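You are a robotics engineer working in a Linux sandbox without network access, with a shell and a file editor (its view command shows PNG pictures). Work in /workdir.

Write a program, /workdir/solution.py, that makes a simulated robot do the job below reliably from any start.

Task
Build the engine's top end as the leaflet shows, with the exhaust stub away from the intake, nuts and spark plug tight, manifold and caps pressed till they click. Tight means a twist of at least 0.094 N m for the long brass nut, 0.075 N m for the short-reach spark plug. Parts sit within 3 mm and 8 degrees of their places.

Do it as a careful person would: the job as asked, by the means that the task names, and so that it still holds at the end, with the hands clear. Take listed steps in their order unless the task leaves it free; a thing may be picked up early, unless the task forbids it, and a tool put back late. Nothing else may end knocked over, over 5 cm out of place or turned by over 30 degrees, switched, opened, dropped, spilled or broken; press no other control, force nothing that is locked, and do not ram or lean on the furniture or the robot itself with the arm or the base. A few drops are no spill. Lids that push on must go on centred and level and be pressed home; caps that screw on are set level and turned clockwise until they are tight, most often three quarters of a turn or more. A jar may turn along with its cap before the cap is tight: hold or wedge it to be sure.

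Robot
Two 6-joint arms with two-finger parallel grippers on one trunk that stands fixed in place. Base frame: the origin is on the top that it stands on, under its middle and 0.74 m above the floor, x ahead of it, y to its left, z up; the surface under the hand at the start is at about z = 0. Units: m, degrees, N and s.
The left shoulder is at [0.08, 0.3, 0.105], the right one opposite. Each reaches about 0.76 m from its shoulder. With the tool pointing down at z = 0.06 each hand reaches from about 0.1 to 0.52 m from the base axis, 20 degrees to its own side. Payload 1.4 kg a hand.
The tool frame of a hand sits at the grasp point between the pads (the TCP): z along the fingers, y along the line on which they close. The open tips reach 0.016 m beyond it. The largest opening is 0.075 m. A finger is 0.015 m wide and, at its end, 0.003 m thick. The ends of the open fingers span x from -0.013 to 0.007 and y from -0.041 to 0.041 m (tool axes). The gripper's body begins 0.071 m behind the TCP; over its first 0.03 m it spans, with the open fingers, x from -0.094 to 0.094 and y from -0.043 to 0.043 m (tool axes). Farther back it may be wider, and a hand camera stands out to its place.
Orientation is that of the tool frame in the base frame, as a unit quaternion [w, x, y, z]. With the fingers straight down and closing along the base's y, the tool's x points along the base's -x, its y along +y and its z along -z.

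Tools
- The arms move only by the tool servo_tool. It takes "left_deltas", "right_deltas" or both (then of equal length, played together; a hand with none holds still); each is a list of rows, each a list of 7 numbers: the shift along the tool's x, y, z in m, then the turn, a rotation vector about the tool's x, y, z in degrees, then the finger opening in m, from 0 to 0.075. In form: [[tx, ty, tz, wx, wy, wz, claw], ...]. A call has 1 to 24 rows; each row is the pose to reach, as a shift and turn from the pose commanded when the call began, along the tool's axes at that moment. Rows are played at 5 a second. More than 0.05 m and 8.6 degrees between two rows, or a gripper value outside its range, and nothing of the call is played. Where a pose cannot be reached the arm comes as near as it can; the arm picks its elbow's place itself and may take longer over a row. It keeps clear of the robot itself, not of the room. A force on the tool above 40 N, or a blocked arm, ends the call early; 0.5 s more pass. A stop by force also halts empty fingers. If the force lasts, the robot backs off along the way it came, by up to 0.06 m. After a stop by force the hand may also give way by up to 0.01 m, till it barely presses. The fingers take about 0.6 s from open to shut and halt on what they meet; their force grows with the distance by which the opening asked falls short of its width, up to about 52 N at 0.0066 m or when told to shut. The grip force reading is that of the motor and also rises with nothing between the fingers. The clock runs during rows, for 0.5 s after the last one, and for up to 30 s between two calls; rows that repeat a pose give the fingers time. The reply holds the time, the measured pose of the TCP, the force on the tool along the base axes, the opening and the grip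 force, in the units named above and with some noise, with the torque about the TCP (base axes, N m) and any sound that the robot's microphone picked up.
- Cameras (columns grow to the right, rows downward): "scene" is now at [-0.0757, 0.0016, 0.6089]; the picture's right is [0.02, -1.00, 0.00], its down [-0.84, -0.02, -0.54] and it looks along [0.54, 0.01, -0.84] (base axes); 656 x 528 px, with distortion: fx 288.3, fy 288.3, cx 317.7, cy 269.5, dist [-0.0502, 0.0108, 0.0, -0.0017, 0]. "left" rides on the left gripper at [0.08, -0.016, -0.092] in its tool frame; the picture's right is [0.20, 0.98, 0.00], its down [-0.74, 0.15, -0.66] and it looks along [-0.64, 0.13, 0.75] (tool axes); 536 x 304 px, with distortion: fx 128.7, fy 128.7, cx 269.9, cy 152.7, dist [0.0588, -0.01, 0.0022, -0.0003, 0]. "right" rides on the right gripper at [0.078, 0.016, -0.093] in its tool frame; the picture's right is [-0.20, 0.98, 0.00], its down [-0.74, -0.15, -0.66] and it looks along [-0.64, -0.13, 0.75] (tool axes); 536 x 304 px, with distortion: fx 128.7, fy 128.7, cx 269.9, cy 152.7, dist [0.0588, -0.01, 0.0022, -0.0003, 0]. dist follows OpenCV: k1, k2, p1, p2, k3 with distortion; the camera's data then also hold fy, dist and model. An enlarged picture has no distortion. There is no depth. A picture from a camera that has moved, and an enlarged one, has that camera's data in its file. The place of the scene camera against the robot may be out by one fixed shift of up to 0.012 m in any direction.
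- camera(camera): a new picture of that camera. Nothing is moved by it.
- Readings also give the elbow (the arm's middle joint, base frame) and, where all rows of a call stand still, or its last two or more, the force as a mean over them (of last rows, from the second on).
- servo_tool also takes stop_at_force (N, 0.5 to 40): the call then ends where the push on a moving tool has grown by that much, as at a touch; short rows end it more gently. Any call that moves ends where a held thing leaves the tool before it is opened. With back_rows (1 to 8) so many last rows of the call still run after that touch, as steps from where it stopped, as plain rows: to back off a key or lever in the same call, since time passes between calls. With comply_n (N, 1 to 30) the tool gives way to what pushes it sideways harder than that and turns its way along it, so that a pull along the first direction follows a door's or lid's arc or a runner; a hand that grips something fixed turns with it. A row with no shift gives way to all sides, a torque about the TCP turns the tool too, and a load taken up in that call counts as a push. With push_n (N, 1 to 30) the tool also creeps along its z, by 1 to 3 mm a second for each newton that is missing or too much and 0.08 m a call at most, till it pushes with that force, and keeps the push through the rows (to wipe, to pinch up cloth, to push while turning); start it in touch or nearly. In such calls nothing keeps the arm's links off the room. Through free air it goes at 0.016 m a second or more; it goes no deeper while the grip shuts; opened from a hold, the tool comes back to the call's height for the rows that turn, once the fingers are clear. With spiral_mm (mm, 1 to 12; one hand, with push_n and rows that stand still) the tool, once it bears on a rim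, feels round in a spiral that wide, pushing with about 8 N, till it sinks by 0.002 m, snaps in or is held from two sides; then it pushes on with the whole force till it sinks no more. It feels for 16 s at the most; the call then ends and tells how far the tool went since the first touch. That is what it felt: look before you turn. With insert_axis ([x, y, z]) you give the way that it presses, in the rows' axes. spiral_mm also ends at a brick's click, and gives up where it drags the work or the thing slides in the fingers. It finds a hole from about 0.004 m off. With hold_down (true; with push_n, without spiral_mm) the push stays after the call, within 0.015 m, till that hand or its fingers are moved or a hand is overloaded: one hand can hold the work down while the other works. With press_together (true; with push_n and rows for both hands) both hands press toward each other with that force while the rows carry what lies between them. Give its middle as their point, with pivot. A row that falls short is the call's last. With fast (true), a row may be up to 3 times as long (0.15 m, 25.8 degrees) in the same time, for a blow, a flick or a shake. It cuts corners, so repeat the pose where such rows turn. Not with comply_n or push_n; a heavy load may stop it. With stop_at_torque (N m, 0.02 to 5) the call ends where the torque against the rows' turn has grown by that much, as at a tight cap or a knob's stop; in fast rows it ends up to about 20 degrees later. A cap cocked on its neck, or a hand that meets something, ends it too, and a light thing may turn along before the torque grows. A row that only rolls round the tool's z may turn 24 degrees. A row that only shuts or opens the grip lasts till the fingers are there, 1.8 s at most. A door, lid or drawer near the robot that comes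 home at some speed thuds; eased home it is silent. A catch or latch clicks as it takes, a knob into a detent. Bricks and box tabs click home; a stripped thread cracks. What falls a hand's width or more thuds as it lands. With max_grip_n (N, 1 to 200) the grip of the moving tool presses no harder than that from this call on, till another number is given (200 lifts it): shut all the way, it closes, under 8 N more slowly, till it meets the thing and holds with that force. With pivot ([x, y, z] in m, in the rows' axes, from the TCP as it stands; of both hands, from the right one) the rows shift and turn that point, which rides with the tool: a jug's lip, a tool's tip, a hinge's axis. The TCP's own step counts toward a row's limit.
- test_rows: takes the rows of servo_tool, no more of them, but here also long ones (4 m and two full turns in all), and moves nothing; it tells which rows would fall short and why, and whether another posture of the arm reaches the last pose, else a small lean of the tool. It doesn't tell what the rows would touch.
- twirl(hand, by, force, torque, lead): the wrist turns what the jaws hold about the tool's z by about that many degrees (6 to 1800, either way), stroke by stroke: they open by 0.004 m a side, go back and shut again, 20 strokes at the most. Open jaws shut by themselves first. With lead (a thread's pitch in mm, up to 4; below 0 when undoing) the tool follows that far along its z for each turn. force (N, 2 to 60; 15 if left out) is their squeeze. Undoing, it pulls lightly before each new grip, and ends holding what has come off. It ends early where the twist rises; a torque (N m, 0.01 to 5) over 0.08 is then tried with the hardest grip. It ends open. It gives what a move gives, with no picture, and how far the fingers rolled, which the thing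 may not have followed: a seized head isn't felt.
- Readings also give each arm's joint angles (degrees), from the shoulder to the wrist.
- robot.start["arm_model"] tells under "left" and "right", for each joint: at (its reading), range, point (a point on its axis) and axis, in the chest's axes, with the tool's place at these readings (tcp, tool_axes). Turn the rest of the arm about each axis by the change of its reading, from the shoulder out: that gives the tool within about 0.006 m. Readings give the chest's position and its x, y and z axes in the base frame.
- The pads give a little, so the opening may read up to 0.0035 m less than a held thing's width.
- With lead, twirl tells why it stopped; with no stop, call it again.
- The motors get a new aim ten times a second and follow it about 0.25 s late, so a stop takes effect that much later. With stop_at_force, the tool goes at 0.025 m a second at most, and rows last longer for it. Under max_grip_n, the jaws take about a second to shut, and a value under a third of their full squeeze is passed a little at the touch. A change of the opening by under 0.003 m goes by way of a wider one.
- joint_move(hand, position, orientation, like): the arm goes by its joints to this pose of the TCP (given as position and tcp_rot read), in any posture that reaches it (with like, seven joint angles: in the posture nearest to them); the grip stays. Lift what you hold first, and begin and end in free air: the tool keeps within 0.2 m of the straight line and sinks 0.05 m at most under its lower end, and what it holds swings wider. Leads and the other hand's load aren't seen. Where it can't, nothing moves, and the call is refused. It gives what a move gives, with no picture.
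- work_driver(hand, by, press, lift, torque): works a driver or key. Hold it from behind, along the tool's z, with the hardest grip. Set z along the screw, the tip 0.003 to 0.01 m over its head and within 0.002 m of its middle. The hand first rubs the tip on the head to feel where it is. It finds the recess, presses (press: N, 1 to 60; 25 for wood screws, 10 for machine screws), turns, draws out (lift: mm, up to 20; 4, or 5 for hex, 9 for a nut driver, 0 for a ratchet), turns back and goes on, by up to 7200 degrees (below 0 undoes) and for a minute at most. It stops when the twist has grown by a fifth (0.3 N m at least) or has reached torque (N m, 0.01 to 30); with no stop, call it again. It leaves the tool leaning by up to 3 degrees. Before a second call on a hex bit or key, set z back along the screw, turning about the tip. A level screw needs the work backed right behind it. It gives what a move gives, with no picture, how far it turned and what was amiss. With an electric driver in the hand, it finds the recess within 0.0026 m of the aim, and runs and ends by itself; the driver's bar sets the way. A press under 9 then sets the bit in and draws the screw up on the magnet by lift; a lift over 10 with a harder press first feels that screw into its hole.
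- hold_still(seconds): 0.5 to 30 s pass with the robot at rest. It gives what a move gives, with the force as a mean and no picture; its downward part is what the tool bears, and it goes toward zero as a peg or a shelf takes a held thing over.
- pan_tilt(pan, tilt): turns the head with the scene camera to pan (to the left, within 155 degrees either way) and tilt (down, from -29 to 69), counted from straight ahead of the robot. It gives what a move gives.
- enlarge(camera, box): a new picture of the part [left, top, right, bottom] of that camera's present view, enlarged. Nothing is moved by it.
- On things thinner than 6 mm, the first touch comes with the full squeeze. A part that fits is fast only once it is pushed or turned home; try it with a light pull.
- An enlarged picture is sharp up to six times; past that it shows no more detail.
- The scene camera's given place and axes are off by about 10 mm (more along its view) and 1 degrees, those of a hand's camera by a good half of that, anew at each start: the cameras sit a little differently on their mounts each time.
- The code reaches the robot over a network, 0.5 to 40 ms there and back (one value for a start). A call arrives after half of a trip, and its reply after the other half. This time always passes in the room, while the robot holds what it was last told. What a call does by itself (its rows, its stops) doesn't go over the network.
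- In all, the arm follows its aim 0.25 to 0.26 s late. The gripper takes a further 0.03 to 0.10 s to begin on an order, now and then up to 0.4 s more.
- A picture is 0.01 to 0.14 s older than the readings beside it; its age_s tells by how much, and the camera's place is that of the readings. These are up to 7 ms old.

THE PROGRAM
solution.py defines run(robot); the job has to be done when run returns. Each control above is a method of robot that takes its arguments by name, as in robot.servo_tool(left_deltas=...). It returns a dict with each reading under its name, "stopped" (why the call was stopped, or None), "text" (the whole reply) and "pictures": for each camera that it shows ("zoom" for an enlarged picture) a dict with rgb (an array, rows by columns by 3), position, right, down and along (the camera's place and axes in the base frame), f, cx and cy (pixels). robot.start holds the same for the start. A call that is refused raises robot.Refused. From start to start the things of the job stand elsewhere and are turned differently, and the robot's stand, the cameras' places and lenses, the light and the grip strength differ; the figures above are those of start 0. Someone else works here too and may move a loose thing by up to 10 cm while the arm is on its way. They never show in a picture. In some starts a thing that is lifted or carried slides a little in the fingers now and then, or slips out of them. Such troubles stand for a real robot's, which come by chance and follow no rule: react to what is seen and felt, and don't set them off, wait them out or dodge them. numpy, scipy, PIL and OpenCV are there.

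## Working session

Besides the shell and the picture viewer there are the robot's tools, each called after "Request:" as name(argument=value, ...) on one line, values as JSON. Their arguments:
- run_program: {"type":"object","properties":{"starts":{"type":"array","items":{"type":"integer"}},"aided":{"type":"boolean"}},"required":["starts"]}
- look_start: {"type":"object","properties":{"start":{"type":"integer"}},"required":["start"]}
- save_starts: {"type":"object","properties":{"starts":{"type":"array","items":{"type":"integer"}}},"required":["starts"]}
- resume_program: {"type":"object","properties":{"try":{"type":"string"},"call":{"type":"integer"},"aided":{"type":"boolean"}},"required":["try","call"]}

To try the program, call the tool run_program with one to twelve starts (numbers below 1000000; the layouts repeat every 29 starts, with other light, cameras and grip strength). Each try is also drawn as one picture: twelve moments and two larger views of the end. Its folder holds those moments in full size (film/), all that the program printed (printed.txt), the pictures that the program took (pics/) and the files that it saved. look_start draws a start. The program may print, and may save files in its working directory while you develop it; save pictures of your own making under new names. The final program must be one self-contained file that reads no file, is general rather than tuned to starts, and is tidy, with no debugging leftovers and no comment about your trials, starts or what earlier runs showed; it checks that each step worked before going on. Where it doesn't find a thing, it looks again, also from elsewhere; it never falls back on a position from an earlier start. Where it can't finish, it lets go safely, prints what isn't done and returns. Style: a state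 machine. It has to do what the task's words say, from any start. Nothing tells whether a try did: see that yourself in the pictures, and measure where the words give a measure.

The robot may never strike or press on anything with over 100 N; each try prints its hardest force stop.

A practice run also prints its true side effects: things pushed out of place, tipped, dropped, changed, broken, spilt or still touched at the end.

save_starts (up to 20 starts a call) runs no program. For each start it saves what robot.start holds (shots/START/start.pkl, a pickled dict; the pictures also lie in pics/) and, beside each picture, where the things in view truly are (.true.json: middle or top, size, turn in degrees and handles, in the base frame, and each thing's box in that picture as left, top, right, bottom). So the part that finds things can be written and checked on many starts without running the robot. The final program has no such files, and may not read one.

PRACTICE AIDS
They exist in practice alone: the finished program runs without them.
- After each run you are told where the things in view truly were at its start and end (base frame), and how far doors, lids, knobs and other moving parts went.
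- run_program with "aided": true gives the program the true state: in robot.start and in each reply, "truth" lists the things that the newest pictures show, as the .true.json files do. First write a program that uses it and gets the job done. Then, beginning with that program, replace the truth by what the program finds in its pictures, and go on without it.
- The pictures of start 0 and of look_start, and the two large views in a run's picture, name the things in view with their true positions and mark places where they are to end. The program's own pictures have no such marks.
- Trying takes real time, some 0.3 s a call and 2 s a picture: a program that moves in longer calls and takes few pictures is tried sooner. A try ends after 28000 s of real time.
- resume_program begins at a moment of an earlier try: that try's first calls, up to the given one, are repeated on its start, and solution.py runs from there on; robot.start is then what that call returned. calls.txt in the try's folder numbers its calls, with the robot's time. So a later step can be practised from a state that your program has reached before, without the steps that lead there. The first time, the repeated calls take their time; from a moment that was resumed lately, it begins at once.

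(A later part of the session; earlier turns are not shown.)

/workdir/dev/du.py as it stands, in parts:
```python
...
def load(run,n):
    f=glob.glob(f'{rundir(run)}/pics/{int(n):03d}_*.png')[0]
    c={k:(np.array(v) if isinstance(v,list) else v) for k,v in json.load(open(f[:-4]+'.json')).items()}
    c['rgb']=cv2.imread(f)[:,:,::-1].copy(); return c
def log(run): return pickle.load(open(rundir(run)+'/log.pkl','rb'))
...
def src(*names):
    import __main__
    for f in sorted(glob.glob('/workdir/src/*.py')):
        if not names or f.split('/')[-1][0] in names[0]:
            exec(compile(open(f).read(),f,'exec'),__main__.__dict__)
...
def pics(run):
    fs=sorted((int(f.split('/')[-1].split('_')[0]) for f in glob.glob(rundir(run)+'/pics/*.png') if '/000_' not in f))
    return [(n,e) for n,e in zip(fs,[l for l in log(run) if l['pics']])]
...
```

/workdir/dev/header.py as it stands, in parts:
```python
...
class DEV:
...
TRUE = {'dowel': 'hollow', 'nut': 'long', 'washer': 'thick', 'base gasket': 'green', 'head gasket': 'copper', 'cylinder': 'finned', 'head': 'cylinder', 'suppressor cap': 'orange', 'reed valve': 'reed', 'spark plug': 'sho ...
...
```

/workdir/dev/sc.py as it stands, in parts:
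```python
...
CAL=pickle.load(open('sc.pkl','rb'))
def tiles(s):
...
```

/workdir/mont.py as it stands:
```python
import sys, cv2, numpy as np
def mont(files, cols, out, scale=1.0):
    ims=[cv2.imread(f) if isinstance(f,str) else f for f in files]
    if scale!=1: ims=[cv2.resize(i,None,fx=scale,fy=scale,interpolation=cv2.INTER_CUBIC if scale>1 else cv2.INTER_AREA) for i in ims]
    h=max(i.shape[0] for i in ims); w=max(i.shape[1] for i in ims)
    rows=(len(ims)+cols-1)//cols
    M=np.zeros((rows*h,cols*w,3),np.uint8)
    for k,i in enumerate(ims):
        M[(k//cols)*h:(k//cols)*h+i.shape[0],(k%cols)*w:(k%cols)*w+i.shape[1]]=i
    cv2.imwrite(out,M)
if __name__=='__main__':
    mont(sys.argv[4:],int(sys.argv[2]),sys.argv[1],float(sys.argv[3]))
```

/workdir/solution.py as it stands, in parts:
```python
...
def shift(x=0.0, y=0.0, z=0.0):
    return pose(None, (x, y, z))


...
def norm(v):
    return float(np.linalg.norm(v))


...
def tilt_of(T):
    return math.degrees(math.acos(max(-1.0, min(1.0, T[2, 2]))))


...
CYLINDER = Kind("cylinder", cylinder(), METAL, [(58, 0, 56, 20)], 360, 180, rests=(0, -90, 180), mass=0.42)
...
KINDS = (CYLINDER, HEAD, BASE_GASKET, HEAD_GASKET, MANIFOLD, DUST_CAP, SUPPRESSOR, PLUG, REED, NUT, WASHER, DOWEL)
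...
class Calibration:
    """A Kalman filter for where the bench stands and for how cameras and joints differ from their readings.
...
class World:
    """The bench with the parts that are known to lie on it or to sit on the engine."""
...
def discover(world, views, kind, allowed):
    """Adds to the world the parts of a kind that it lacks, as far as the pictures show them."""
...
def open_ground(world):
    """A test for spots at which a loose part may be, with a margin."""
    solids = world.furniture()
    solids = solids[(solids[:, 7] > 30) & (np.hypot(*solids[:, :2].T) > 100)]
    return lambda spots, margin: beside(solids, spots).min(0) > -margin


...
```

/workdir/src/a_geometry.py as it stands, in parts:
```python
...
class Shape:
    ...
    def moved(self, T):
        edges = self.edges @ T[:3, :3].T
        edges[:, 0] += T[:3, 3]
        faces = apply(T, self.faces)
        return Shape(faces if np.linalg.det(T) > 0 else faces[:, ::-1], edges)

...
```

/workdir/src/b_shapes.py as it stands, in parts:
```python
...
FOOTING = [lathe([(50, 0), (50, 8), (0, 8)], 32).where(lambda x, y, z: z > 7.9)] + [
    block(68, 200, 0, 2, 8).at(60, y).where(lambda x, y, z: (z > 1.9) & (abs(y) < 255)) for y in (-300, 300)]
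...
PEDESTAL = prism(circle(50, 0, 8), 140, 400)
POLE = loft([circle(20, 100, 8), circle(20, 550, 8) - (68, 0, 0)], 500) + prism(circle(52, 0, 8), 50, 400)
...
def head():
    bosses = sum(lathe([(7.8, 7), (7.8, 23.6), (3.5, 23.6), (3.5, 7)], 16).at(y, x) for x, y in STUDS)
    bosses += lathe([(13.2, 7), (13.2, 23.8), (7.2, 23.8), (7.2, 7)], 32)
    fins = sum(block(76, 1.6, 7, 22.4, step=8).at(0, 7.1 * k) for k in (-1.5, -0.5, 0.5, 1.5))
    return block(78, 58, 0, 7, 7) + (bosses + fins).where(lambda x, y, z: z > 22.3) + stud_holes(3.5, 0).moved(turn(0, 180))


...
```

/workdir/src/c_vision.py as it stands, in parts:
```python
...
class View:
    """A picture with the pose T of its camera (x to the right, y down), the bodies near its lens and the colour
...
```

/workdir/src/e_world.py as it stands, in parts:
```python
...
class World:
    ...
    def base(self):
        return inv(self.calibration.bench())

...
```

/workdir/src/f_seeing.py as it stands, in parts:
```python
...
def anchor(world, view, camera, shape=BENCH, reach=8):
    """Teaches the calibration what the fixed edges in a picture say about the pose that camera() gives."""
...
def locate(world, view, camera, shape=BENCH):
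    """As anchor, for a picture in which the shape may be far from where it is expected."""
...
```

```bash
cd /workdir/dev && cat > names.py <<'E'
import ast,builtins,sys
t=ast.parse(open('/workdir/solution.py').read())
d=set(dir(builtins)); attrs=set(); used=set(); ua=set()
for n in ast.walk(t):
    if isinstance(n,ast.Name): (used if isinstance(n.ctx,ast.Load) else d).add(n.id)
    elif isinstance(n,(ast.FunctionDef,ast.ClassDef)): d.add(n.name); attrs.add(n.name)
    elif isinstance(n,ast.arg): d.add(n.arg)
    elif isinstance(n,ast.alias): d.add(n.asname or n.name)
    elif isinstance(n,ast.ExceptHandler) and n.name: d.add(n.name)
    elif isinstance(n,ast.Attribute): (ua if isinstance(n.ctx,ast.Load) else attrs).add(n.attr)
print('undefined',used-d); print('unused',sorted((d|attrs)-used-ua-set(dir(builtins))))
E
python3 names.py; cat > d1.py <<'E'
exec(open('/workdir/dev/header.py').read())
exec(open('sc.py').read().split("if __name__")[0])
src(); L=[]; DEV.out=L.append
import sys
for s in map(int,sys.argv[1:]):
    V,tr=tiles(s); W=World(); W.calibration=Calibration(*CAL[s][0][:2,3]); W.leaflet=shift(235,0); t=time.time(); line=''
    for k in KINDS:
        n=len(W.parts); discover(W,V,k,open_ground(W))
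        ts=[x for x in tr if x['name'].startswith(TRUE[k.name])]; line+=' |'+k.name[:5]
        for p in W.parts[n:]:
            x=min(ts,key=lambda x:norm(x['p']-p.middle),default=None); d=norm(x['p']-p.middle) if x else 99
            line+=' %d'%(100*p.score)
            if d>15: line+='FALSE'
            else:
                ts=[y for y in ts if y is not x]
                if d>5 and k is not CYLINDER: line+='(d%d)'%d
                if x['tilt']>5 or tilt_of(p.T)>8: line+='(t%d/%d)'%(tilt_of(p.T),x['tilt'])
        for x in ts: line+=' MISS%s'%x['p'][:2].round()
    print(s,'%ds'%(time.time()-t),line,flush=True)
E
(python3 d1.py 0 1 2 3 4 6 > ../tmp/o1 2>&1 &  python3 d1.py 8 9 10 12 16 17 > ../tmp/o2 2>&1; wait); cat ../tmp/o1 ../tmp/o2
```

```text
undefined set()
unused ['ENGINE', 'LAY', 'PRESS', 'SCREW', '__add__', '__init__', '__radd__', 'align', 'approach', 'check', 'choose', 'extra', 'io', 'lay', 'marks', 'offer', 'persistent_id', 'persistent_load', 'regrip', 'restore', 'survey', 'take', 'wake']
0 24s  |cylin 85 |head 81 |base  87 |head  82(d5) |manif 69FALSE |red c |suppr 80FALSE |spark 48 |reed  64(d5) |nut 72 69(d8) MISS[  49. -441.] MISS[ 50. -59.] |washe 80(t26/27) 67 63 47FALSE MISS[ 34. 208.] |dowel 65(d5) 57(d6)
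1 19s  |cylin 80 |head 75FALSE MISS[114.  95.] |base  86FALSE MISS[-69. 175.] |head  82FALSE MISS[-43. 274.] |manif 66FALSE |red c |suppr 84FALSE |spark 50 |reed  66(d7) |nut 70 70(d5) MISS[  27. -461.] MISS[-193. -138.] |washe 70FALSE 62FALSE 62FALSE 58FALSE MISS[ 15. 304.] MISS[ 17. 256.] MISS[ 18. 208.] MISS[-13. 198.] |dowel 44FALSE 38FALSE MISS[-166. -277.] MISS[-112. -159.]
2 22s  |cylin 85FALSE MISS[127. 190.] |head 76FALSE MISS[122.  19.] |base  84FALSE MISS[-60. 182.] |head  84FALSE MISS[-46. 284.] |manif 71FALSE |red c |suppr 78FALSE |spark 53(d11) |reed  51FALSE MISS[-177.   -6.] |nut 74(d11) 71(d9) MISS[-151. -302.] MISS[ -87. -139.] |washe 80FALSE 65FALSE 64FALSE 50FALSE MISS[ 14. 306.] MISS[ 15. 258.] MISS[ 16. 210.] MISS[  5. 162.] |dowel 64(d14) 57FALSE MISS[134. -62.]
3 30s  |cylin 78 |head MISS[105.  71.] |base  84(d11) |head  78 |manif 69FALSE |red c |suppr MISS[-228. -186.] |spark 46(d6) |reed  47FALSE MISS[ -85. -160.] |nut 65(d5) MISS[-224. -265.] MISS[-132.   80.] |washe 68(d6) 67(d5) 64(d6) 57FALSE MISS[ 30. 300.] |dowel 66(d5) 63(d5)
4 38s  |cylin 42FALSE MISS[-292.  118.] |head 45FALSE MISS[ 92. 361.] |base  84(d14) |head  85FALSE MISS[-45. 282.] |manif |red c 76FALSE |suppr 80(d11) |spark MISS[-143.   91.] |reed  53FALSE MISS[-237. -139.] |nut 74(d13) 71(d8) 71(d10) MISS[ -61. -175.] |washe 69(d14) 63(d14) 63FALSE 57FALSE MISS[ 19. 302.] MISS[ 20. 254.] |dowel 61(d13) 45FALSE MISS[-120. -356.]
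6 22s  |cylin 80 |head 78(d6) |base  85(d5) |head  82(d7) |manif |red c |suppr 83(d8) |spark 47(d8) |reed  62(d9) |nut MISS[-168.  -24.] MISS[-106.  -73.] MISS[-110.   19.] MISS[-133. -366.] |washe 70(d6) 65(d6) 64(d6) 64(d6) |dowel 72(d8) 69(d9)
8 39s  |cylin 77 |head MISS[-232.  175.] |base  86FALSE MISS[-65. 190.] |head  83FALSE MISS[-69. 293.] |manif |red c |suppr 83FALSE |spark 50FALSE MISS[ 188. -277.] |reed  48FALSE MISS[ -25. -432.] |nut 70FALSE 67FALSE MISS[95. -4.] MISS[ 330. -299.] MISS[ 147. -245.] MISS[ -88. -109.] |washe 68FALSE 68FALSE 65FALSE 64FALSE MISS[  3. 324.] MISS[  5. 254.] MISS[-12. 205.] MISS[ 24. 170.] |dowel 73(d14) 66FALSE MISS[ 190. -105.]
9 15s  |cylin 75 |head 79 |base  84(d5) |head  86 |manif 66FALSE |red c 77FALSE |suppr 82FALSE |spark 56(d13) MISS[-250. -262.] MISS[-250. -262.] |reed  64(d6) |nut 74(d6) 70(d6) MISS[-190. -293.] MISS[-181. -112.] |washe 65 64 64 62(t0/27) |dowel 47FALSE 44FALSE MISS[  53. -351.] MISS[95.  9.]
10 29s  |cylin 80 |head 74 |base  85(d6) |head  85 |manif |red c 80FALSE |suppr 72FALSE |spark 44FALSE MISS[-248. -263.] MISS[-248. -263.] MISS[-249. -263.] MISS[-248. -263.] MISS[-248. -263.] MISS[-248. -263.] MISS[-248. -263.] |reed  45FALSE MISS[ -46. -136.] |nut 70 68 MISS[-137. -215.] MISS[-158.   -8.] |washe 66 65 63 61 |dowel 58 56
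12 34s  |cylin 80 |head MISS[-47. 429.] |base  85(d6) |head  84(d8) |manif |red c 79FALSE |suppr 81FALSE |spark 50 |reed  51FALSE MISS[-238. -154.] |nut 76 73 MISS[88. 16.] MISS[-180.  -47.] |washe 72 63 63 61 |dowel 70 39FALSE MISS[ 101. -252.]
16 22s  |cylin 79FALSE MISS[154.  14.] |head 74FALSE MISS[137. 154.] |base  84FALSE MISS[-32. 177.] |head  80FALSE MISS[-36. 276.] |manif |red c 76FALSE |suppr 84(d11) |spark MISS[ 3. 93.] |reed  48FALSE MISS[-195. -134.] |nut 76(d8) 70(d12)(t90/90) MISS[-117.  -16.] MISS[-116.  -72.] |washe 66FALSE 62FALSE 61FALSE 57FALSE MISS[ 51. 290.] MISS[ 36. 229.] MISS[ 48. 194.] MISS[ 46. 146.] |dowel 55FALSE 40FALSE MISS[-192. -395.] MISS[169. -81.]
17 23s  |cylin 49FALSE MISS[-294.   64.] |head 81(d12) |base  86(d11) |head  86(d7) |manif 70FALSE |red c 78FALSE |suppr 80FALSE |spark 51FALSE MISS[ 166. -390.] |reed  66(d12) |nut 80(d12) 72(d13) 72(d12)(t89/90) MISS[ -92. -161.] |washe 68(d9) 67(d9) 65(d9) 61(d9) |dowel 72(d13) 69(d14)
```

```bash
cd /workdir/dev && cat > sc2.py <<'E'
exec(open('/workdir/dev/header.py').read())
from du import *
src(); L=[]; DEV.out=L.append
def tiles(s):
    P=pics((6,s)); v=View(load((6,s),[n for n,e in P if e['tag']==('full',)][0])); W=World()
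    W.calibration=C=Calibration(*pickle.load(open('/workdir/dev/sc.pkl','rb'))[s][0][:2,3]); W.leaflet=shift(235,0)
    cam=lambda: W.base@C.head(v.read)
    locate(W,v,cam); base=W.base; locate(W,v,lambda: base@C.head(v.read),sum(FOOTING).moved(base))
    V=[View(load((6,s),n)) for n,e in P if e['tag'][0]=='tile']
    for x in V: anchor(W,x,cam)
    for x in V: x.T=cam(); x.near=[(POLE,W.base)]+[(PEDESTAL,W.base@shift(60,y)) for y in (-300,300)]
    tr=[]
    bx,by=[min(o,key=lambda a:abs(a-c)) for o,c in zip(((261,311),(-45,5.5,56,106)),C.x)]
    for e in log((6,s)):
        for t in e['truth'] or []:
            t['p']=1000*np.array(t['centre'])-(bx,by,0)
            if all(norm(t['p']-o['p'])>3 for o in tr): tr.append(t)
    return W,V,tr
E
python3 - <<'E'
s=open('d1.py').read()
s="exec(open('/workdir/dev/sc2.py').read())\n"+s[s.index('import sys'):].replace("V,tr=tiles(s); W=World(); W.calibration=Calibration(*CAL[s][0][:2,3]); W.leaflet=shift(235,0);","W,V,tr=tiles(s);").replace("line+='FALSE'","line+='FALSE' if x else '?'")
open('d1.py','w').write(s)
E
(python3 d1.py 0 1 2 3 4 6 > ../tmp/o1 2>&1 &  python3 d1.py 8 9 10 12 16 17 > ../tmp/o2 2>&1; wait); cat ../tmp/o1 ../tmp/o2
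```

```text
0 22s  |cylin 85 |head 81 |base  87(d5) |head  83(d5) |manif 70? |red c |suppr 80? |spark 48 |reed  64 |nut 72 69 MISS[  41. -444.] MISS[ 46. -62.] |washe 80(t26/27) 67 64 47FALSE MISS[ 34. 206.] |dowel 65 55
1 24s  |cylin 80 |head 75 |base  86(d6) |head  82(t10/11) |manif 66? |red c |suppr 84? |spark 50 |reed  66 |nut 71 70 MISS[  24. -464.] MISS[-187. -135.] |washe 70 63 62 59 |dowel 47FALSE 44FALSE MISS[-164. -275.] MISS[-106. -158.]
2 21s  |cylin 85 |head 76 |base  84(d6) |head  84 |manif 72? |red c |suppr 78? |spark 53 |reed  51FALSE MISS[-163.   -7.] |nut 74 72 MISS[-143. -303.] MISS[ -76. -142.] |washe 80(t27/27) 65 64 50FALSE MISS[ 34. 301.] |dowel 64 57FALSE MISS[147. -69.]
3 25s  |cylin 78 |head MISS[110.  72.] |base  84(d7) |head  79(d6) |manif 69? |red c |suppr MISS[-224. -185.] |spark 46 |reed  47FALSE MISS[ -81. -159.] |nut 65 MISS[-220. -264.] MISS[-127.   81.] |washe 68 67 64 57FALSE MISS[ 35. 301.] |dowel 66 63
4 35s  |cylin 40FALSE MISS[-279.  120.] |head 44FALSE MISS[107. 360.] |base  85 |head  85 |manif |red c 76? |suppr 79 |spark MISS[-131.   92.] |reed  51FALSE MISS[-227. -136.] |nut 74 72 71 MISS[ -52. -174.] |washe 69 64 63 52FALSE MISS[ 34. 302.] |dowel 61 38FALSE MISS[-113. -356.]
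6 36s  |cylin 79 |head 79 |base  85 |head  82 |manif |red c |suppr 83 |spark 47 |reed  62 |nut MISS[-176.  -25.] MISS[-115.  -75.] MISS[-118.   17.] MISS[-143. -368.] |washe 70 65 64 64 |dowel 71 69
8 32s  |cylin 77 |head MISS[-221.  175.] |base  86(d5) |head  83 |manif |red c |suppr 83? |spark 50 |reed  43FALSE MISS[ -43. -441.] |nut 70 67 MISS[ 97. -19.] MISS[ -91. -115.] |washe 68 68 65 64 |dowel 73 66
9 16s  |cylin 75 |head 80 |base  84(d6) |head  86(d5) |manif 66? |red c 78? |suppr 83? |spark 57(d12) |reed  63 |nut 74 70 MISS[-197. -294.] MISS[-188. -113.] |washe 83(t28/27) 65 64 48(t21/0) |dowel 44FALSE 44FALSE MISS[  46. -352.] MISS[89.  7.]
10 23s  |cylin 80 |head 74 |base  85(d6) |head  85 |manif |red c 80? |suppr 68? |spark 44FALSE MISS[-247. -262.] |reed  46FALSE MISS[ -45. -134.] |nut 70 69 MISS[-136. -214.] MISS[-158.   -7.] |washe 65 65 63 61 |dowel 59 54
12 30s  |cylin 80 |head 43FALSE MISS[-42. 428.] |base  85(d5) |head  84(d6) |manif |red c 80? |suppr 82? |spark 50 |reed  50FALSE MISS[-240. -152.] |nut 76 73 MISS[88. 14.] MISS[-181.  -46.] |washe 71 64 63 61 |dowel 70 MISS[  98. -255.]
16 26s  |cylin 79 |head 74 |base  84 |head  80 |manif |red c 76? |suppr 85 |spark MISS[ -8. 103.] |reed  46FALSE MISS[-198. -130.] |nut 76 71(t90/90) MISS[-124.  -10.] MISS[-121.  -66.] |washe 66 62 61 58 |dowel 57 40FALSE MISS[-186. -391.]
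17 33s  |cylin 49FALSE MISS[-291.   66.] |head 81 |base  85(d6) |head  85 |manif 70? |red c 78? |suppr 79? |spark 51 |reed  66 |nut 80 73(t89/90) 72 MISS[ -84. -155.] |washe 68 67 64 59 |dowel 72 69
```

Request:
run_program(starts=[0,1,6,2,3,8,9,12], aided=true)

```text
start 0: the program ran to its end; ended at 815 s after 412 calls; force stops 2, the hardest at 43 N; side effects: none; picture: runs/012_start0/film.png
truly, at the start (base frame, m): hollow dowel middle [0.487, -0.166, 0.01], turned 64.0 degrees; hollow dowel middle [0.28, -0.385, 0.019], turned -111.0 degrees; green base gasket middle [0.269, 0.19, 0.018], turned -86.0 degrees; finned cylinder middle [0.425, 0.123, 0.028], turned 174.0 degrees; copper head gasket middle [0.258, 0.29, 0.018], turned -90.0 degrees; cylinder head middle [0.393, 0.413, 0.012], turned -84.0 degrees; thick head washer middle [0.333, 0.321, 0.014], turned -89.0 degrees; thick head washer middle [0.344, 0.258, 0.019], turned -90.0 degrees; thick head washer middle [0.345, 0.211, 0.019], turned -90.0 degrees; thick head washer middle [0.329, 0.158, 0.011], turned -91.0 degrees; reed valve middle [0.305, -0.263, 0.027], turned 134.0 degrees; long brass nut middle [0.428, -0.113, 0.009], turned -100.0 degrees; long brass nut middle [0.352, -0.438, 0.009], turned -122.0 degrees; long brass nut middle [0.521, -0.385, 0.009], turned -32.0 degrees; long brass nut middle [0.357, -0.056, 0.017], turned 15.0 degrees; short-reach spark plug middle [0.446, -0.077, 0.034], turned 176.0 degrees
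truly, at the end (base frame, m): green base gasket middle [0.147, -0.015, 0.001], turned -66.0 degrees; finned cylinder middle [0.425, 0.123, 0.028], turned 174.0 degrees; copper head gasket middle [0.258, 0.29, 0.018], turned -90.0 degrees; cylinder head middle [0.393, 0.413, 0.012], turned -84.0 degrees; thick head washer middle [0.333, 0.321, 0.014], turned -89.0 degrees; thick head washer middle [0.344, 0.258, 0.019], turned -90.0 degrees; thick head washer middle [0.345, 0.211, 0.019], turned -90.0 degrees; thick head washer middle [0.329, 0.158, 0.011], turned -91.0 degrees; reed valve middle [0.305, -0.263, 0.027], turned 134.0 degrees; long brass nut middle [0.428, -0.113, 0.009], turned -100.0 degrees; long brass nut middle [0.352, -0.438, 0.009], turned -122.0 degrees; long brass nut middle [0.521, -0.385, 0.009], turned -32.0 degrees; short-reach spark plug middle [0.446, -0.077, 0.034], turned 176.0 degrees; orange suppressor cap middle [0.246, -0.224, 0.031], turned -111.0 degrees; intake manifold middle [0.422, -0.205, 0.017], turned -92.0 degrees; red dust cap middle [0.176, -0.345, 0.006], turned 82.0 degrees
While stopping: stopped in row 3 (right hand): the arm was blocked (forearm on something outside); the commanded pose is now the measured one
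While stopping: stopped in row 3 (right hand): the arm was blocked (forearm on something outside); the commanded pose is now the measured one
Not done (stopped in row 3 (right hand): the arm was blocked (forearm on something outside); the commanded pose is now the measured one): base gasket, cylinder, head gasket, head, washer, washer, washer, washer, nut

start 1: the program ran to its end; ended at 215 s after 157 calls; force stops 8, the hardest at 48 N; side effects: none; picture: runs/012_start1/film.png
truly, at the start (base frame, m): hollow dowel middle [0.097, -0.169, 0.01], turned -7.0 degrees; hollow dowel middle [0.155, -0.052, 0.01], turned 164.0 degrees; green base gasket middle [0.207, 0.28, 0.018], turned -90.0 degrees; finned cylinder middle [0.374, -0.008, 0.028], turned 57.0 degrees; copper head gasket middle [0.236, 0.379, 0.017], turned -98.0 degrees; cylinder head middle [0.388, 0.195, 0.012], turned 138.0 degrees; thick head washer middle [0.295, 0.407, 0.019], turned -90.0 degrees; thick head washer middle [0.295, 0.359, 0.019], turned -90.0 degrees; thick head washer middle [0.295, 0.311, 0.019], turned -90.0 degrees; thick head washer middle [0.264, 0.302, 0.011], turned -85.0 degrees; reed valve middle [0.4, -0.125, 0.018], turned -4.0 degrees; long brass nut middle [0.285, -0.358, 0.009], turned -129.0 degrees; long brass nut middle [0.074, -0.029, 0.009], turned -171.0 degrees; long brass nut middle [0.211, -0.177, 0.018], turned -31.0 degrees; long brass nut middle [0.28, -0.138, 0.018], turned 103.0 degrees; short-reach spark plug middle [0.223, -0.121, 0.043], turned 155.0 degrees
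truly, at the end (base frame, m): hollow dowel middle [0.097, -0.169, 0.01], turned -7.0 degrees; hollow dowel middle [0.155, -0.052, 0.01], turned 164.0 degrees; green base gasket middle [0.207, 0.28, 0.018], turned -90.0 degrees; finned cylinder middle [0.374, -0.008, 0.028], turned 57.0 degrees; copper head gasket middle [0.236, 0.379, 0.017], turned -98.0 degrees; cylinder head middle [0.388, 0.195, 0.012], turned 138.0 degrees; thick head washer middle [0.295, 0.407, 0.019], turned -90.0 degrees; thick head washer middle [0.295, 0.359, 0.019], turned -90.0 degrees; thick head washer middle [0.295, 0.311, 0.019], turned -90.0 degrees; thick head washer middle [0.264, 0.302, 0.011], turned -85.0 degrees; reed valve middle [0.4, -0.125, 0.018], turned -4.0 degrees; long brass nut middle [0.285, -0.358, 0.009], turned -129.0 degrees; long brass nut middle [0.074, -0.029, 0.009], turned -171.0 degrees; long brass nut middle [0.211, -0.177, 0.018], turned -31.0 degrees; long brass nut middle [0.28, -0.138, 0.018], turned 103.0 degrees; short-reach spark plug middle [0.223, -0.121, 0.043], turned 155.0 degrees
Not done (the arm didn't get where it was sent): dowel, dowel, base gasket, cylinder, head gasket, head, washer, washer, washer, washer, nut

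start 6: the program ran to its end; ended at 1181 s after 551 calls; force stops 1, the hardest at 40 N; side effects: none; picture: runs/012_start6/film.png
truly, at the start (base frame, m): hollow dowel middle [0.342, -0.332, 0.019], turned -151.0 degrees; hollow dowel middle [0.321, -0.36, 0.019], turned -40.0 degrees; green base gasket middle [0.287, 0.134, 0.018], turned -89.0 degrees; finned cylinder middle [0.461, -0.183, 0.028], turned 94.0 degrees; copper head gasket middle [0.258, 0.24, 0.018], turned -90.0 degrees; cylinder head middle [0.536, 0.256, 0.012], turned 29.0 degrees; thick head washer middle [0.345, 0.257, 0.019], turned -90.0 degrees; thick head washer middle [0.328, 0.223, 0.011], turned -89.0 degrees; thick head washer middle [0.345, 0.145, 0.019], turned -91.0 degrees; thick head washer middle [0.345, 0.115, 0.019], turned -89.0 degrees; reed valve middle [0.514, -0.316, 0.018], turned 86.0 degrees; long brass nut middle [0.135, -0.07, 0.009], turned 160.0 degrees; long brass nut middle [0.196, -0.12, 0.009], turned 23.0 degrees; long brass nut middle [0.193, -0.028, 0.009], turned 2.0 degrees; short-reach spark plug middle [0.435, -0.329, 0.034], turned -160.0 degrees; orange suppressor cap middle [0.35, -0.206, 0.022], turned 175.0 degrees
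truly, at the end (base frame, m): hollow dowel middle [0.33, -0.071, 0.089], turned 156.0 degrees; hollow dowel middle [0.172, 0.01, 0.01], turned 49.0 degrees; green base gasket middle [0.287, 0.134, 0.018], turned -89.0 degrees; finned cylinder middle [0.461, -0.183, 0.028], turned 94.0 degrees; copper head gasket middle [0.258, 0.24, 0.018], turned -90.0 degrees; cylinder head middle [0.536, 0.256, 0.012], turned 29.0 degrees; thick head washer middle [0.345, 0.257, 0.019], turned -90.0 degrees; thick head washer middle [0.328, 0.223, 0.011], turned -89.0 degrees; thick head washer middle [0.345, 0.145, 0.019], turned -91.0 degrees; thick head washer middle [0.345, 0.115, 0.019], turned -89.0 degrees; reed valve middle [0.514, -0.316, 0.018], turned 86.0 degrees; long brass nut middle [0.135, -0.07, 0.009], turned 160.0 degrees; long brass nut middle [0.196, -0.12, 0.009], turned 23.0 degrees; long brass nut middle [0.168, -0.413, 0.009], turned -37.0 degrees; long brass nut middle [0.128, -0.023, 0.009], turned 11.0 degrees; short-reach spark plug middle [0.435, -0.329, 0.034], turned -160.0 degrees
^^^^^^^^^^^^
  File "solution.py", line 50, in snapshot
    if time.time() - DEV.wall > DEV.limit or os.path.exists('/workdir/STOP'): raise TimeoutError('dev limit')
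                                                                              ^^^^^^^^^^^^^^^^^^^^^^^^^^^^^^^
TimeoutError: dev limit

start 2: the program ran to its end; ended at 190 s after 136 calls; force stops 7, the hardest at 50 N; side effects: none; picture: runs/012_start2/film.png
truly, at the start (base frame, m): hollow dowel middle [0.363, 0.007, 0.01], turned 9.0 degrees; hollow dowel middle [0.408, 0.037, 0.01], turned -56.0 degrees; green base gasket middle [0.219, 0.285, 0.018], turned -96.0 degrees; finned cylinder middle [0.406, 0.289, 0.028], turned 43.0 degrees; copper head gasket middle [0.235, 0.387, 0.018], turned -94.0 degrees; cylinder head middle [0.397, 0.118, 0.012], turned 7.0 degrees; thick head washer middle [0.295, 0.407, 0.019], turned -90.0 degrees; thick head washer middle [0.295, 0.359, 0.019], turned -90.0 degrees; thick head washer middle [0.295, 0.311, 0.019], turned -90.0 degrees; thick head washer middle [0.283, 0.264, 0.014], turned -88.0 degrees; reed valve middle [0.098, 0.099, 0.018], turned 89.0 degrees; long brass nut middle [0.23, -0.194, 0.018], turned -145.0 degrees; long brass nut middle [0.118, -0.197, 0.009], turned -84.0 degrees; long brass nut middle [0.31, -0.146, 0.018], turned 55.0 degrees; long brass nut middle [0.185, -0.036, 0.009], turned 138.0 degrees; short-reach spark plug middle [0.206, -0.103, 0.043], turned 54.0 degrees
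truly, at the end (base frame, m): hollow dowel middle [0.363, 0.007, 0.01], turned 9.0 degrees; hollow dowel middle [0.408, 0.037, 0.01], turned -56.0 degrees; green base gasket middle [0.219, 0.285, 0.018], turned -96.0 degrees; finned cylinder middle [0.406, 0.289, 0.028], turned 43.0 degrees; copper head gasket middle [0.235, 0.387, 0.018], turned -94.0 degrees; cylinder head middle [0.397, 0.118, 0.012], turned 7.0 degrees; thick head washer middle [0.295, 0.407, 0.019], turned -90.0 degrees; thick head washer middle [0.295, 0.359, 0.019], turned -90.0 degrees; thick head washer middle [0.295, 0.311, 0.019], turned -90.0 degrees; thick head washer middle [0.283, 0.264, 0.014], turned -88.0 degrees; reed valve middle [0.098, 0.099, 0.018], turned 89.0 degrees; long brass nut middle [0.23, -0.194, 0.018], turned -145.0 degrees; long brass nut middle [0.118, -0.197, 0.009], turned -84.0 degrees; long brass nut middle [0.31, -0.146, 0.018], turned 55.0 degrees; long brass nut middle [0.185, -0.036, 0.009], turned 138.0 degrees; short-reach spark plug middle [0.206, -0.103, 0.043], turned 54.0 degrees
Not done (the arm didn't get where it was sent): dowel, dowel, base gasket, cylinder, head gasket, head, spark plug, suppressor cap, reed valve, manifold, red cap

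start 3: the program ran to its end; ended at 388 s after 210 calls; force stops 7, the hardest at 48 N; side effects: none; picture: runs/012_start3/film.png
truly, at the start (base frame, m): hollow dowel middle [0.42, -0.215, 0.01], turned -136.0 degrees; hollow dowel middle [0.335, -0.146, 0.019], turned 105.0 degrees; green base gasket middle [0.257, 0.28, 0.018], turned -90.0 degrees; finned cylinder middle [0.437, 0.494, 0.028], turned 109.0 degrees; copper head gasket middle [0.258, 0.39, 0.018], turned -90.0 degrees; cylinder head middle [0.421, 0.178, 0.012], turned 53.0 degrees; thick head washer middle [0.346, 0.407, 0.019], turned -91.0 degrees; thick head washer middle [0.315, 0.36, 0.011], turned -91.0 degrees; thick head washer middle [0.316, 0.327, 0.011], turned -89.0 degrees; thick head washer middle [0.33, 0.289, 0.011], turned -88.0 degrees; reed valve middle [0.23, -0.053, 0.011], turned -179.0 degrees; long brass nut middle [0.464, -0.26, 0.009], turned -158.0 degrees; long brass nut middle [0.091, -0.158, 0.009], turned 13.0 degrees; long brass nut middle [0.184, 0.187, 0.009], turned -110.0 degrees; short-reach spark plug middle [0.412, -0.081, 0.034], turned -69.0 degrees; orange suppressor cap middle [0.087, -0.079, 0.022], turned 60.0 degrees
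truly, at the end (base frame, m): hollow dowel middle [0.42, -0.215, 0.01], turned -136.0 degrees; hollow dowel middle [0.335, -0.146, 0.019], turned 105.0 degrees; green base gasket middle [0.257, 0.28, 0.018], turned -90.0 degrees; finned cylinder middle [0.437, 0.494, 0.028], turned 109.0 degrees; copper head gasket middle [0.258, 0.39, 0.018], turned -90.0 degrees; cylinder head middle [0.421, 0.178, 0.012], turned 53.0 degrees; thick head washer middle [0.346, 0.407, 0.019], turned -91.0 degrees; thick head washer middle [0.315, 0.36, 0.011], turned -91.0 degrees; thick head washer middle [0.316, 0.327, 0.011], turned -89.0 degrees; thick head washer middle [0.33, 0.289, 0.011], turned -88.0 degrees; reed valve middle [0.23, -0.053, 0.011], turned -179.0 degrees; long brass nut middle [0.464, -0.26, 0.009], turned -158.0 degrees; long brass nut middle [0.091, -0.158, 0.009], turned 13.0 degrees; long brass nut middle [0.184, 0.187, 0.009], turned -110.0 degrees; short-reach spark plug middle [0.412, -0.081, 0.034], turned -69.0 degrees; orange suppressor cap middle [0.087, -0.079, 0.022], turned 60.0 degrees
While stopping: the arm didn't get where it was sent
Not done (stopped in row 21 (right hand): the force on the tool passed its limit at 47 N (the readings are from after the stop); the commanded pose is now the measured one): dowel, dowel, base gasket, cylinder, head gasket, head, spark plug, suppressor cap, reed valve, manifold, red cap

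start 8: the program ran to its end; ended at 1226 s after 616 calls; force stops 1, the hardest at 40 N; side effects: none; picture: runs/012_start8/film.png
truly, at the start (base frame, m): hollow dowel middle [0.498, -0.169, 0.01], turned 168.0 degrees; hollow dowel middle [0.294, -0.332, 0.019], turned -117.0 degrees; green base gasket middle [0.257, 0.137, 0.018], turned -92.0 degrees; finned cylinder middle [0.44, 0.123, 0.028], turned 163.0 degrees; copper head gasket middle [0.258, 0.24, 0.018], turned -90.0 degrees; cylinder head middle [0.09, 0.13, 0.012], turned -120.0 degrees; thick head washer middle [0.331, 0.268, 0.011], turned -86.0 degrees; thick head washer middle [0.33, 0.198, 0.011], turned -84.0 degrees; thick head washer middle [0.311, 0.15, 0.011], turned -87.0 degrees; thick head washer middle [0.345, 0.113, 0.019], turned -90.0 degrees; reed valve middle [0.268, -0.486, 0.018], turned -77.0 degrees; long brass nut middle [0.408, -0.064, 0.009], turned 30.0 degrees; long brass nut middle [0.629, -0.369, 0.009], turned 75.0 degrees; long brass nut middle [0.449, -0.307, 0.009], turned 19.0 degrees; long brass nut middle [0.22, -0.16, 0.009], turned 141.0 degrees; short-reach spark plug middle [0.488, -0.341, 0.034], turned -173.0 degrees
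truly, at the end (base frame, m): hollow dowel middle [0.173, 0.005, 0.01], turned 169.0 degrees; green base gasket middle [0.257, 0.137, 0.018], turned -92.0 degrees; finned cylinder middle [0.44, 0.123, 0.028], turned 163.0 degrees; copper head gasket middle [0.258, 0.24, 0.018], turned -90.0 degrees; cylinder head middle [0.09, 0.13, 0.012], turned -120.0 degrees; thick head washer middle [0.331, 0.268, 0.011], turned -86.0 degrees; thick head washer middle [0.33, 0.198, 0.011], turned -84.0 degrees; thick head washer middle [0.311, 0.15, 0.011], turned -87.0 degrees; thick head washer middle [0.345, 0.113, 0.019], turned -90.0 degrees; reed valve middle [0.268, -0.486, 0.018], turned -77.0 degrees; long brass nut middle [0.408, -0.064, 0.009], turned 30.0 degrees; long brass nut middle [0.629, -0.369, 0.009], turned 75.0 degrees; long brass nut middle [0.449, -0.307, 0.009], turned 19.0 degrees; long brass nut middle [0.22, -0.16, 0.009], turned 141.0 degrees; short-reach spark plug middle [0.488, -0.341, 0.034], turned -173.0 degrees; orange suppressor cap middle [0.426, -0.134, 0.022], turned -144.0 degrees
^^^^^^^^^^^^
  File "solution.py", line 50, in snapshot
    if time.time() - DEV.wall > DEV.limit or os.path.exists('/workdir/STOP'): raise TimeoutError('dev limit')
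                                                                              ^^^^^^^^^^^^^^^^^^^^^^^^^^^^^^^
TimeoutError: dev limit

start 9: the program ran to its end; ended at 701 s after 399 calls; force stops 1, the hardest at 40 N; side effects: none; picture: runs/012_start9/film.png
truly, at the start (base frame, m): hollow dowel middle [0.357, -0.296, 0.019], turned 29.0 degrees; hollow dowel middle [0.4, 0.063, 0.01], turned -35.0 degrees; green base gasket middle [0.261, 0.232, 0.018], turned -88.0 degrees; finned cylinder middle [0.442, 0.199, 0.028], turned 68.0 degrees; copper head gasket middle [0.281, 0.329, 0.018], turned -95.0 degrees; cylinder head middle [0.509, 0.342, 0.012], turned -12.0 degrees; thick head washer middle [0.345, 0.354, 0.019], turned -91.0 degrees; thick head washer middle [0.345, 0.309, 0.019], turned -90.0 degrees; thick head washer middle [0.345, 0.267, 0.019], turned -92.0 degrees; thick head washer middle [0.333, 0.235, 0.014], turned -88.0 degrees; reed valve middle [0.364, -0.224, 0.027], turned -161.0 degrees; long brass nut middle [0.114, -0.238, 0.009], turned -138.0 degrees; long brass nut middle [0.496, -0.235, 0.009], turned 6.0 degrees; long brass nut middle [0.49, -0.346, 0.009], turned -37.0 degrees; long brass nut middle [0.123, -0.057, 0.009], turned -11.0 degrees; short-reach spark plug middle [0.054, -0.207, 0.048], turned 14.0 degrees
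truly, at the end (base frame, m): hollow dowel middle [0.357, -0.296, 0.019], turned 29.0 degrees; hollow dowel middle [0.33, 0.029, 0.089], turned -32.0 degrees; green base gasket middle [0.261, 0.232, 0.018], turned -88.0 degrees; finned cylinder middle [0.442, 0.199, 0.028], turned 68.0 degrees; copper head gasket middle [0.281, 0.329, 0.018], turned -95.0 degrees; cylinder head middle [0.509, 0.342, 0.012], turned -12.0 degrees; thick head washer middle [0.345, 0.354, 0.019], turned -91.0 degrees; thick head washer middle [0.345, 0.309, 0.019], turned -90.0 degrees; thick head washer middle [0.345, 0.267, 0.019], turned -92.0 degrees; thick head washer middle [0.333, 0.235, 0.014], turned -88.0 degrees; reed valve middle [0.364, -0.224, 0.027], turned -161.0 degrees; long brass nut middle [0.114, -0.238, 0.009], turned -138.0 degrees; long brass nut middle [0.496, -0.235, 0.009], turned 6.0 degrees; long brass nut middle [0.49, -0.346, 0.009], turned -37.0 degrees; long brass nut middle [0.123, -0.057, 0.009], turned -11.0 degrees; short-reach spark plug middle [0.058, -0.21, 0.048], turned 8.0 degrees
While stopping: the arm didn't get where it was sent
Not done (the arm didn't get where it was sent): dowel, base gasket, cylinder, head gasket, head, spark plug, suppressor cap, reed valve, manifold, red cap

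start 12: the program ran to its end; ended at 1113 s after 561 calls; force stops 2, the hardest at 52 N; side effects: none; picture: runs/012_start12/film.png
truly, at the start (base frame, m): hollow dowel middle [0.244, -0.181, 0.019], turned 146.0 degrees; hollow dowel middle [0.409, -0.199, 0.004], turned -96.0 degrees; green base gasket middle [0.26, 0.236, 0.018], turned -89.0 degrees; finned cylinder middle [0.458, 0.22, 0.028], turned -72.0 degrees; copper head gasket middle [0.274, 0.333, 0.018], turned -94.0 degrees; cylinder head middle [0.269, 0.484, 0.012], turned -102.0 degrees; thick head washer middle [0.346, 0.362, 0.019], turned -91.0 degrees; thick head washer middle [0.345, 0.309, 0.019], turned -90.0 degrees; thick head washer middle [0.316, 0.251, 0.011], turned -86.0 degrees; thick head washer middle [0.345, 0.213, 0.019], turned -90.0 degrees; reed valve middle [0.071, -0.096, 0.018], turned 14.0 degrees; long brass nut middle [0.501, -0.014, 0.009], turned 133.0 degrees; long brass nut middle [0.421, -0.026, 0.009], turned -72.0 degrees; long brass nut middle [0.399, 0.07, 0.009], turned -72.0 degrees; long brass nut middle [0.13, 0.01, 0.009], turned -114.0 degrees; short-reach spark plug middle [0.335, -0.26, 0.043], turned 43.0 degrees
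truly, at the end (base frame, m): hollow dowel middle [0.29, 0.081, 0.089], turned 113.0 degrees; green base gasket middle [0.31, 0.056, 0.085], turned -90.0 degrees; finned cylinder middle [0.136, -0.018, 0.037], turned 29.0 degrees; copper head gasket middle [0.274, 0.333, 0.018], turned -94.0 degrees; cylinder head middle [0.269, 0.484, 0.012], turned -102.0 degrees; thick head washer middle [0.346, 0.362, 0.019], turned -91.0 degrees; thick head washer middle [0.345, 0.309, 0.019], turned -90.0 degrees; thick head washer middle [0.316, 0.251, 0.011], turned -86.0 degrees; thick head washer middle [0.345, 0.213, 0.019], turned -90.0 degrees; reed valve middle [0.071, -0.096, 0.018], turned 14.0 degrees; long brass nut middle [0.501, -0.014, 0.009], turned 133.0 degrees; long brass nut middle [0.421, -0.026, 0.009], turned -72.0 degrees; long brass nut middle [0.399, 0.07, 0.009], turned -72.0 degrees; short-reach spark plug middle [0.335, -0.26, 0.043], turned 43.0 degrees; orange suppressor cap middle [0.245, -0.287, 0.031], turned 165.0 degrees; intake manifold middle [0.2, -0.423, 0.017], turned 108.0 degrees
Not done (the arm didn't get where it was sent): cylinder, head gasket, head, spark plug, suppressor cap, reed valve, manifold, red cap
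```

```bash
cd /workdir; ls; ls runs | tail -12; wc -l src/*; cat n.sh; cat dev/cfg.py
```

```text
build.py
dev
ed.py
kin0.py
lt.py
marks
mk.py
mont.py
mp.py
n.sh
pics
runs
shots
solution.py
src
start0
tmp
010_start0
011_start0
011_start29
011_start58
012_start0
012_start1
012_start12
012_start2
012_start3
012_start6
012_start8
012_start9
   220 src/a_geometry.py
   224 src/b_shapes.py
   173 src/c_vision.py
   158 src/d_kinematics.py
   120 src/e_world.py
   168 src/f_seeing.py
   218 src/g_robot.py
   261 src/h_planning.py
   145 src/i_surveying.py
   160 src/j_handling.py
   313 src/k_builder.py
  2160 total
#!/bin/bash
# n.sh run_start [from] [to] [exclude regex]
d=$(ls -d /workdir/runs/${1%%_*}_start${1##*_})
awk -v a=${2:-0} -v b=${3:-999999} '!($1+0<a || $1+0>b) || $2 !~ /s$/' $d/notes.txt | grep -v "joints allow" | grep -vE "${4:-settled|anchor|truth-est|locate}" | cut -c1-170
def screw(self):
    arm, F = self.arm, self.fitter
    grip = {0: 8, 1: 15, 6: 25}.get(DEV.start, 12)
    back, forth = F.placing.swing
    def say(tag, yaw):
        o = F.offset; note(tag, o[:3], 'lag', wrap(yaw_of(arm.tool @ arm.grip) - yaw_of(F.seat) - yaw), 'dq', arm.q - arm.sent, 'w', arm.opening, 'M', self.rig.readings[arm.hand + '_ft_torque'][2])
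    def see():
        view = arm.look(apply(F.seat, (0, 0, 15)), 420); anchor(self.world, view, arm.camera_pose)
        return height_on_guide(self.world, view, self.part, F.seat, self.step.entry)
    F.sweep(self.step.entry, 0, 0, 3); say('on', 0)
    F.sweep(F.offset[2], 0, back, 3, max_grip_n=grip); say('back', back)
    hs = []
    for k in range(32):
        F.sweep(F.offset[2], back, -forth, 3); say('stroke %d' % k, -forth)
        h = F.offset[2]
        if k == 0:
            F.sweep(h, -forth, -forth + 0.01, -4); say('pull', -forth)
            F.sweep(h, -forth, -forth + 0.01, 2); say('push', -forth)
        self.guided = True
        F.sweep(h, -forth, -forth, 0); arm.jaws(F.width + 9)
        F.sweep(h, -forth, 0, 0, 20, fast=True)
        score, h2 = see(); hs.append(h2)
        if score < 0.3 or len(hs) > 5 and np.mean(hs[-6:-3]) - np.mean(hs[-3:]) < 0.3: break
        F.sweep(h2, 0, back, 0, 20, fast=True); arm.jaws(0); say('regrip', back)
    self.fast = True
    self.step.seat[2, 3] += h2; F.seat[2, 3] += h2
    return State.RELEASE
Builder.screw = screw
def run(robot):
    b = Builder(robot); DEV.limit = 1700
    b.todo = STEPS[:11] if DEV.start in (0, 1, 6) else STEPS[:6] + STEPS[14:]
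    try:
        b.rig.arms[0].adrift = True
        b.work(State.WAKE)
    except Exception: note(traceback.format_exc()); print(traceback.format_exc()[-300:])
```

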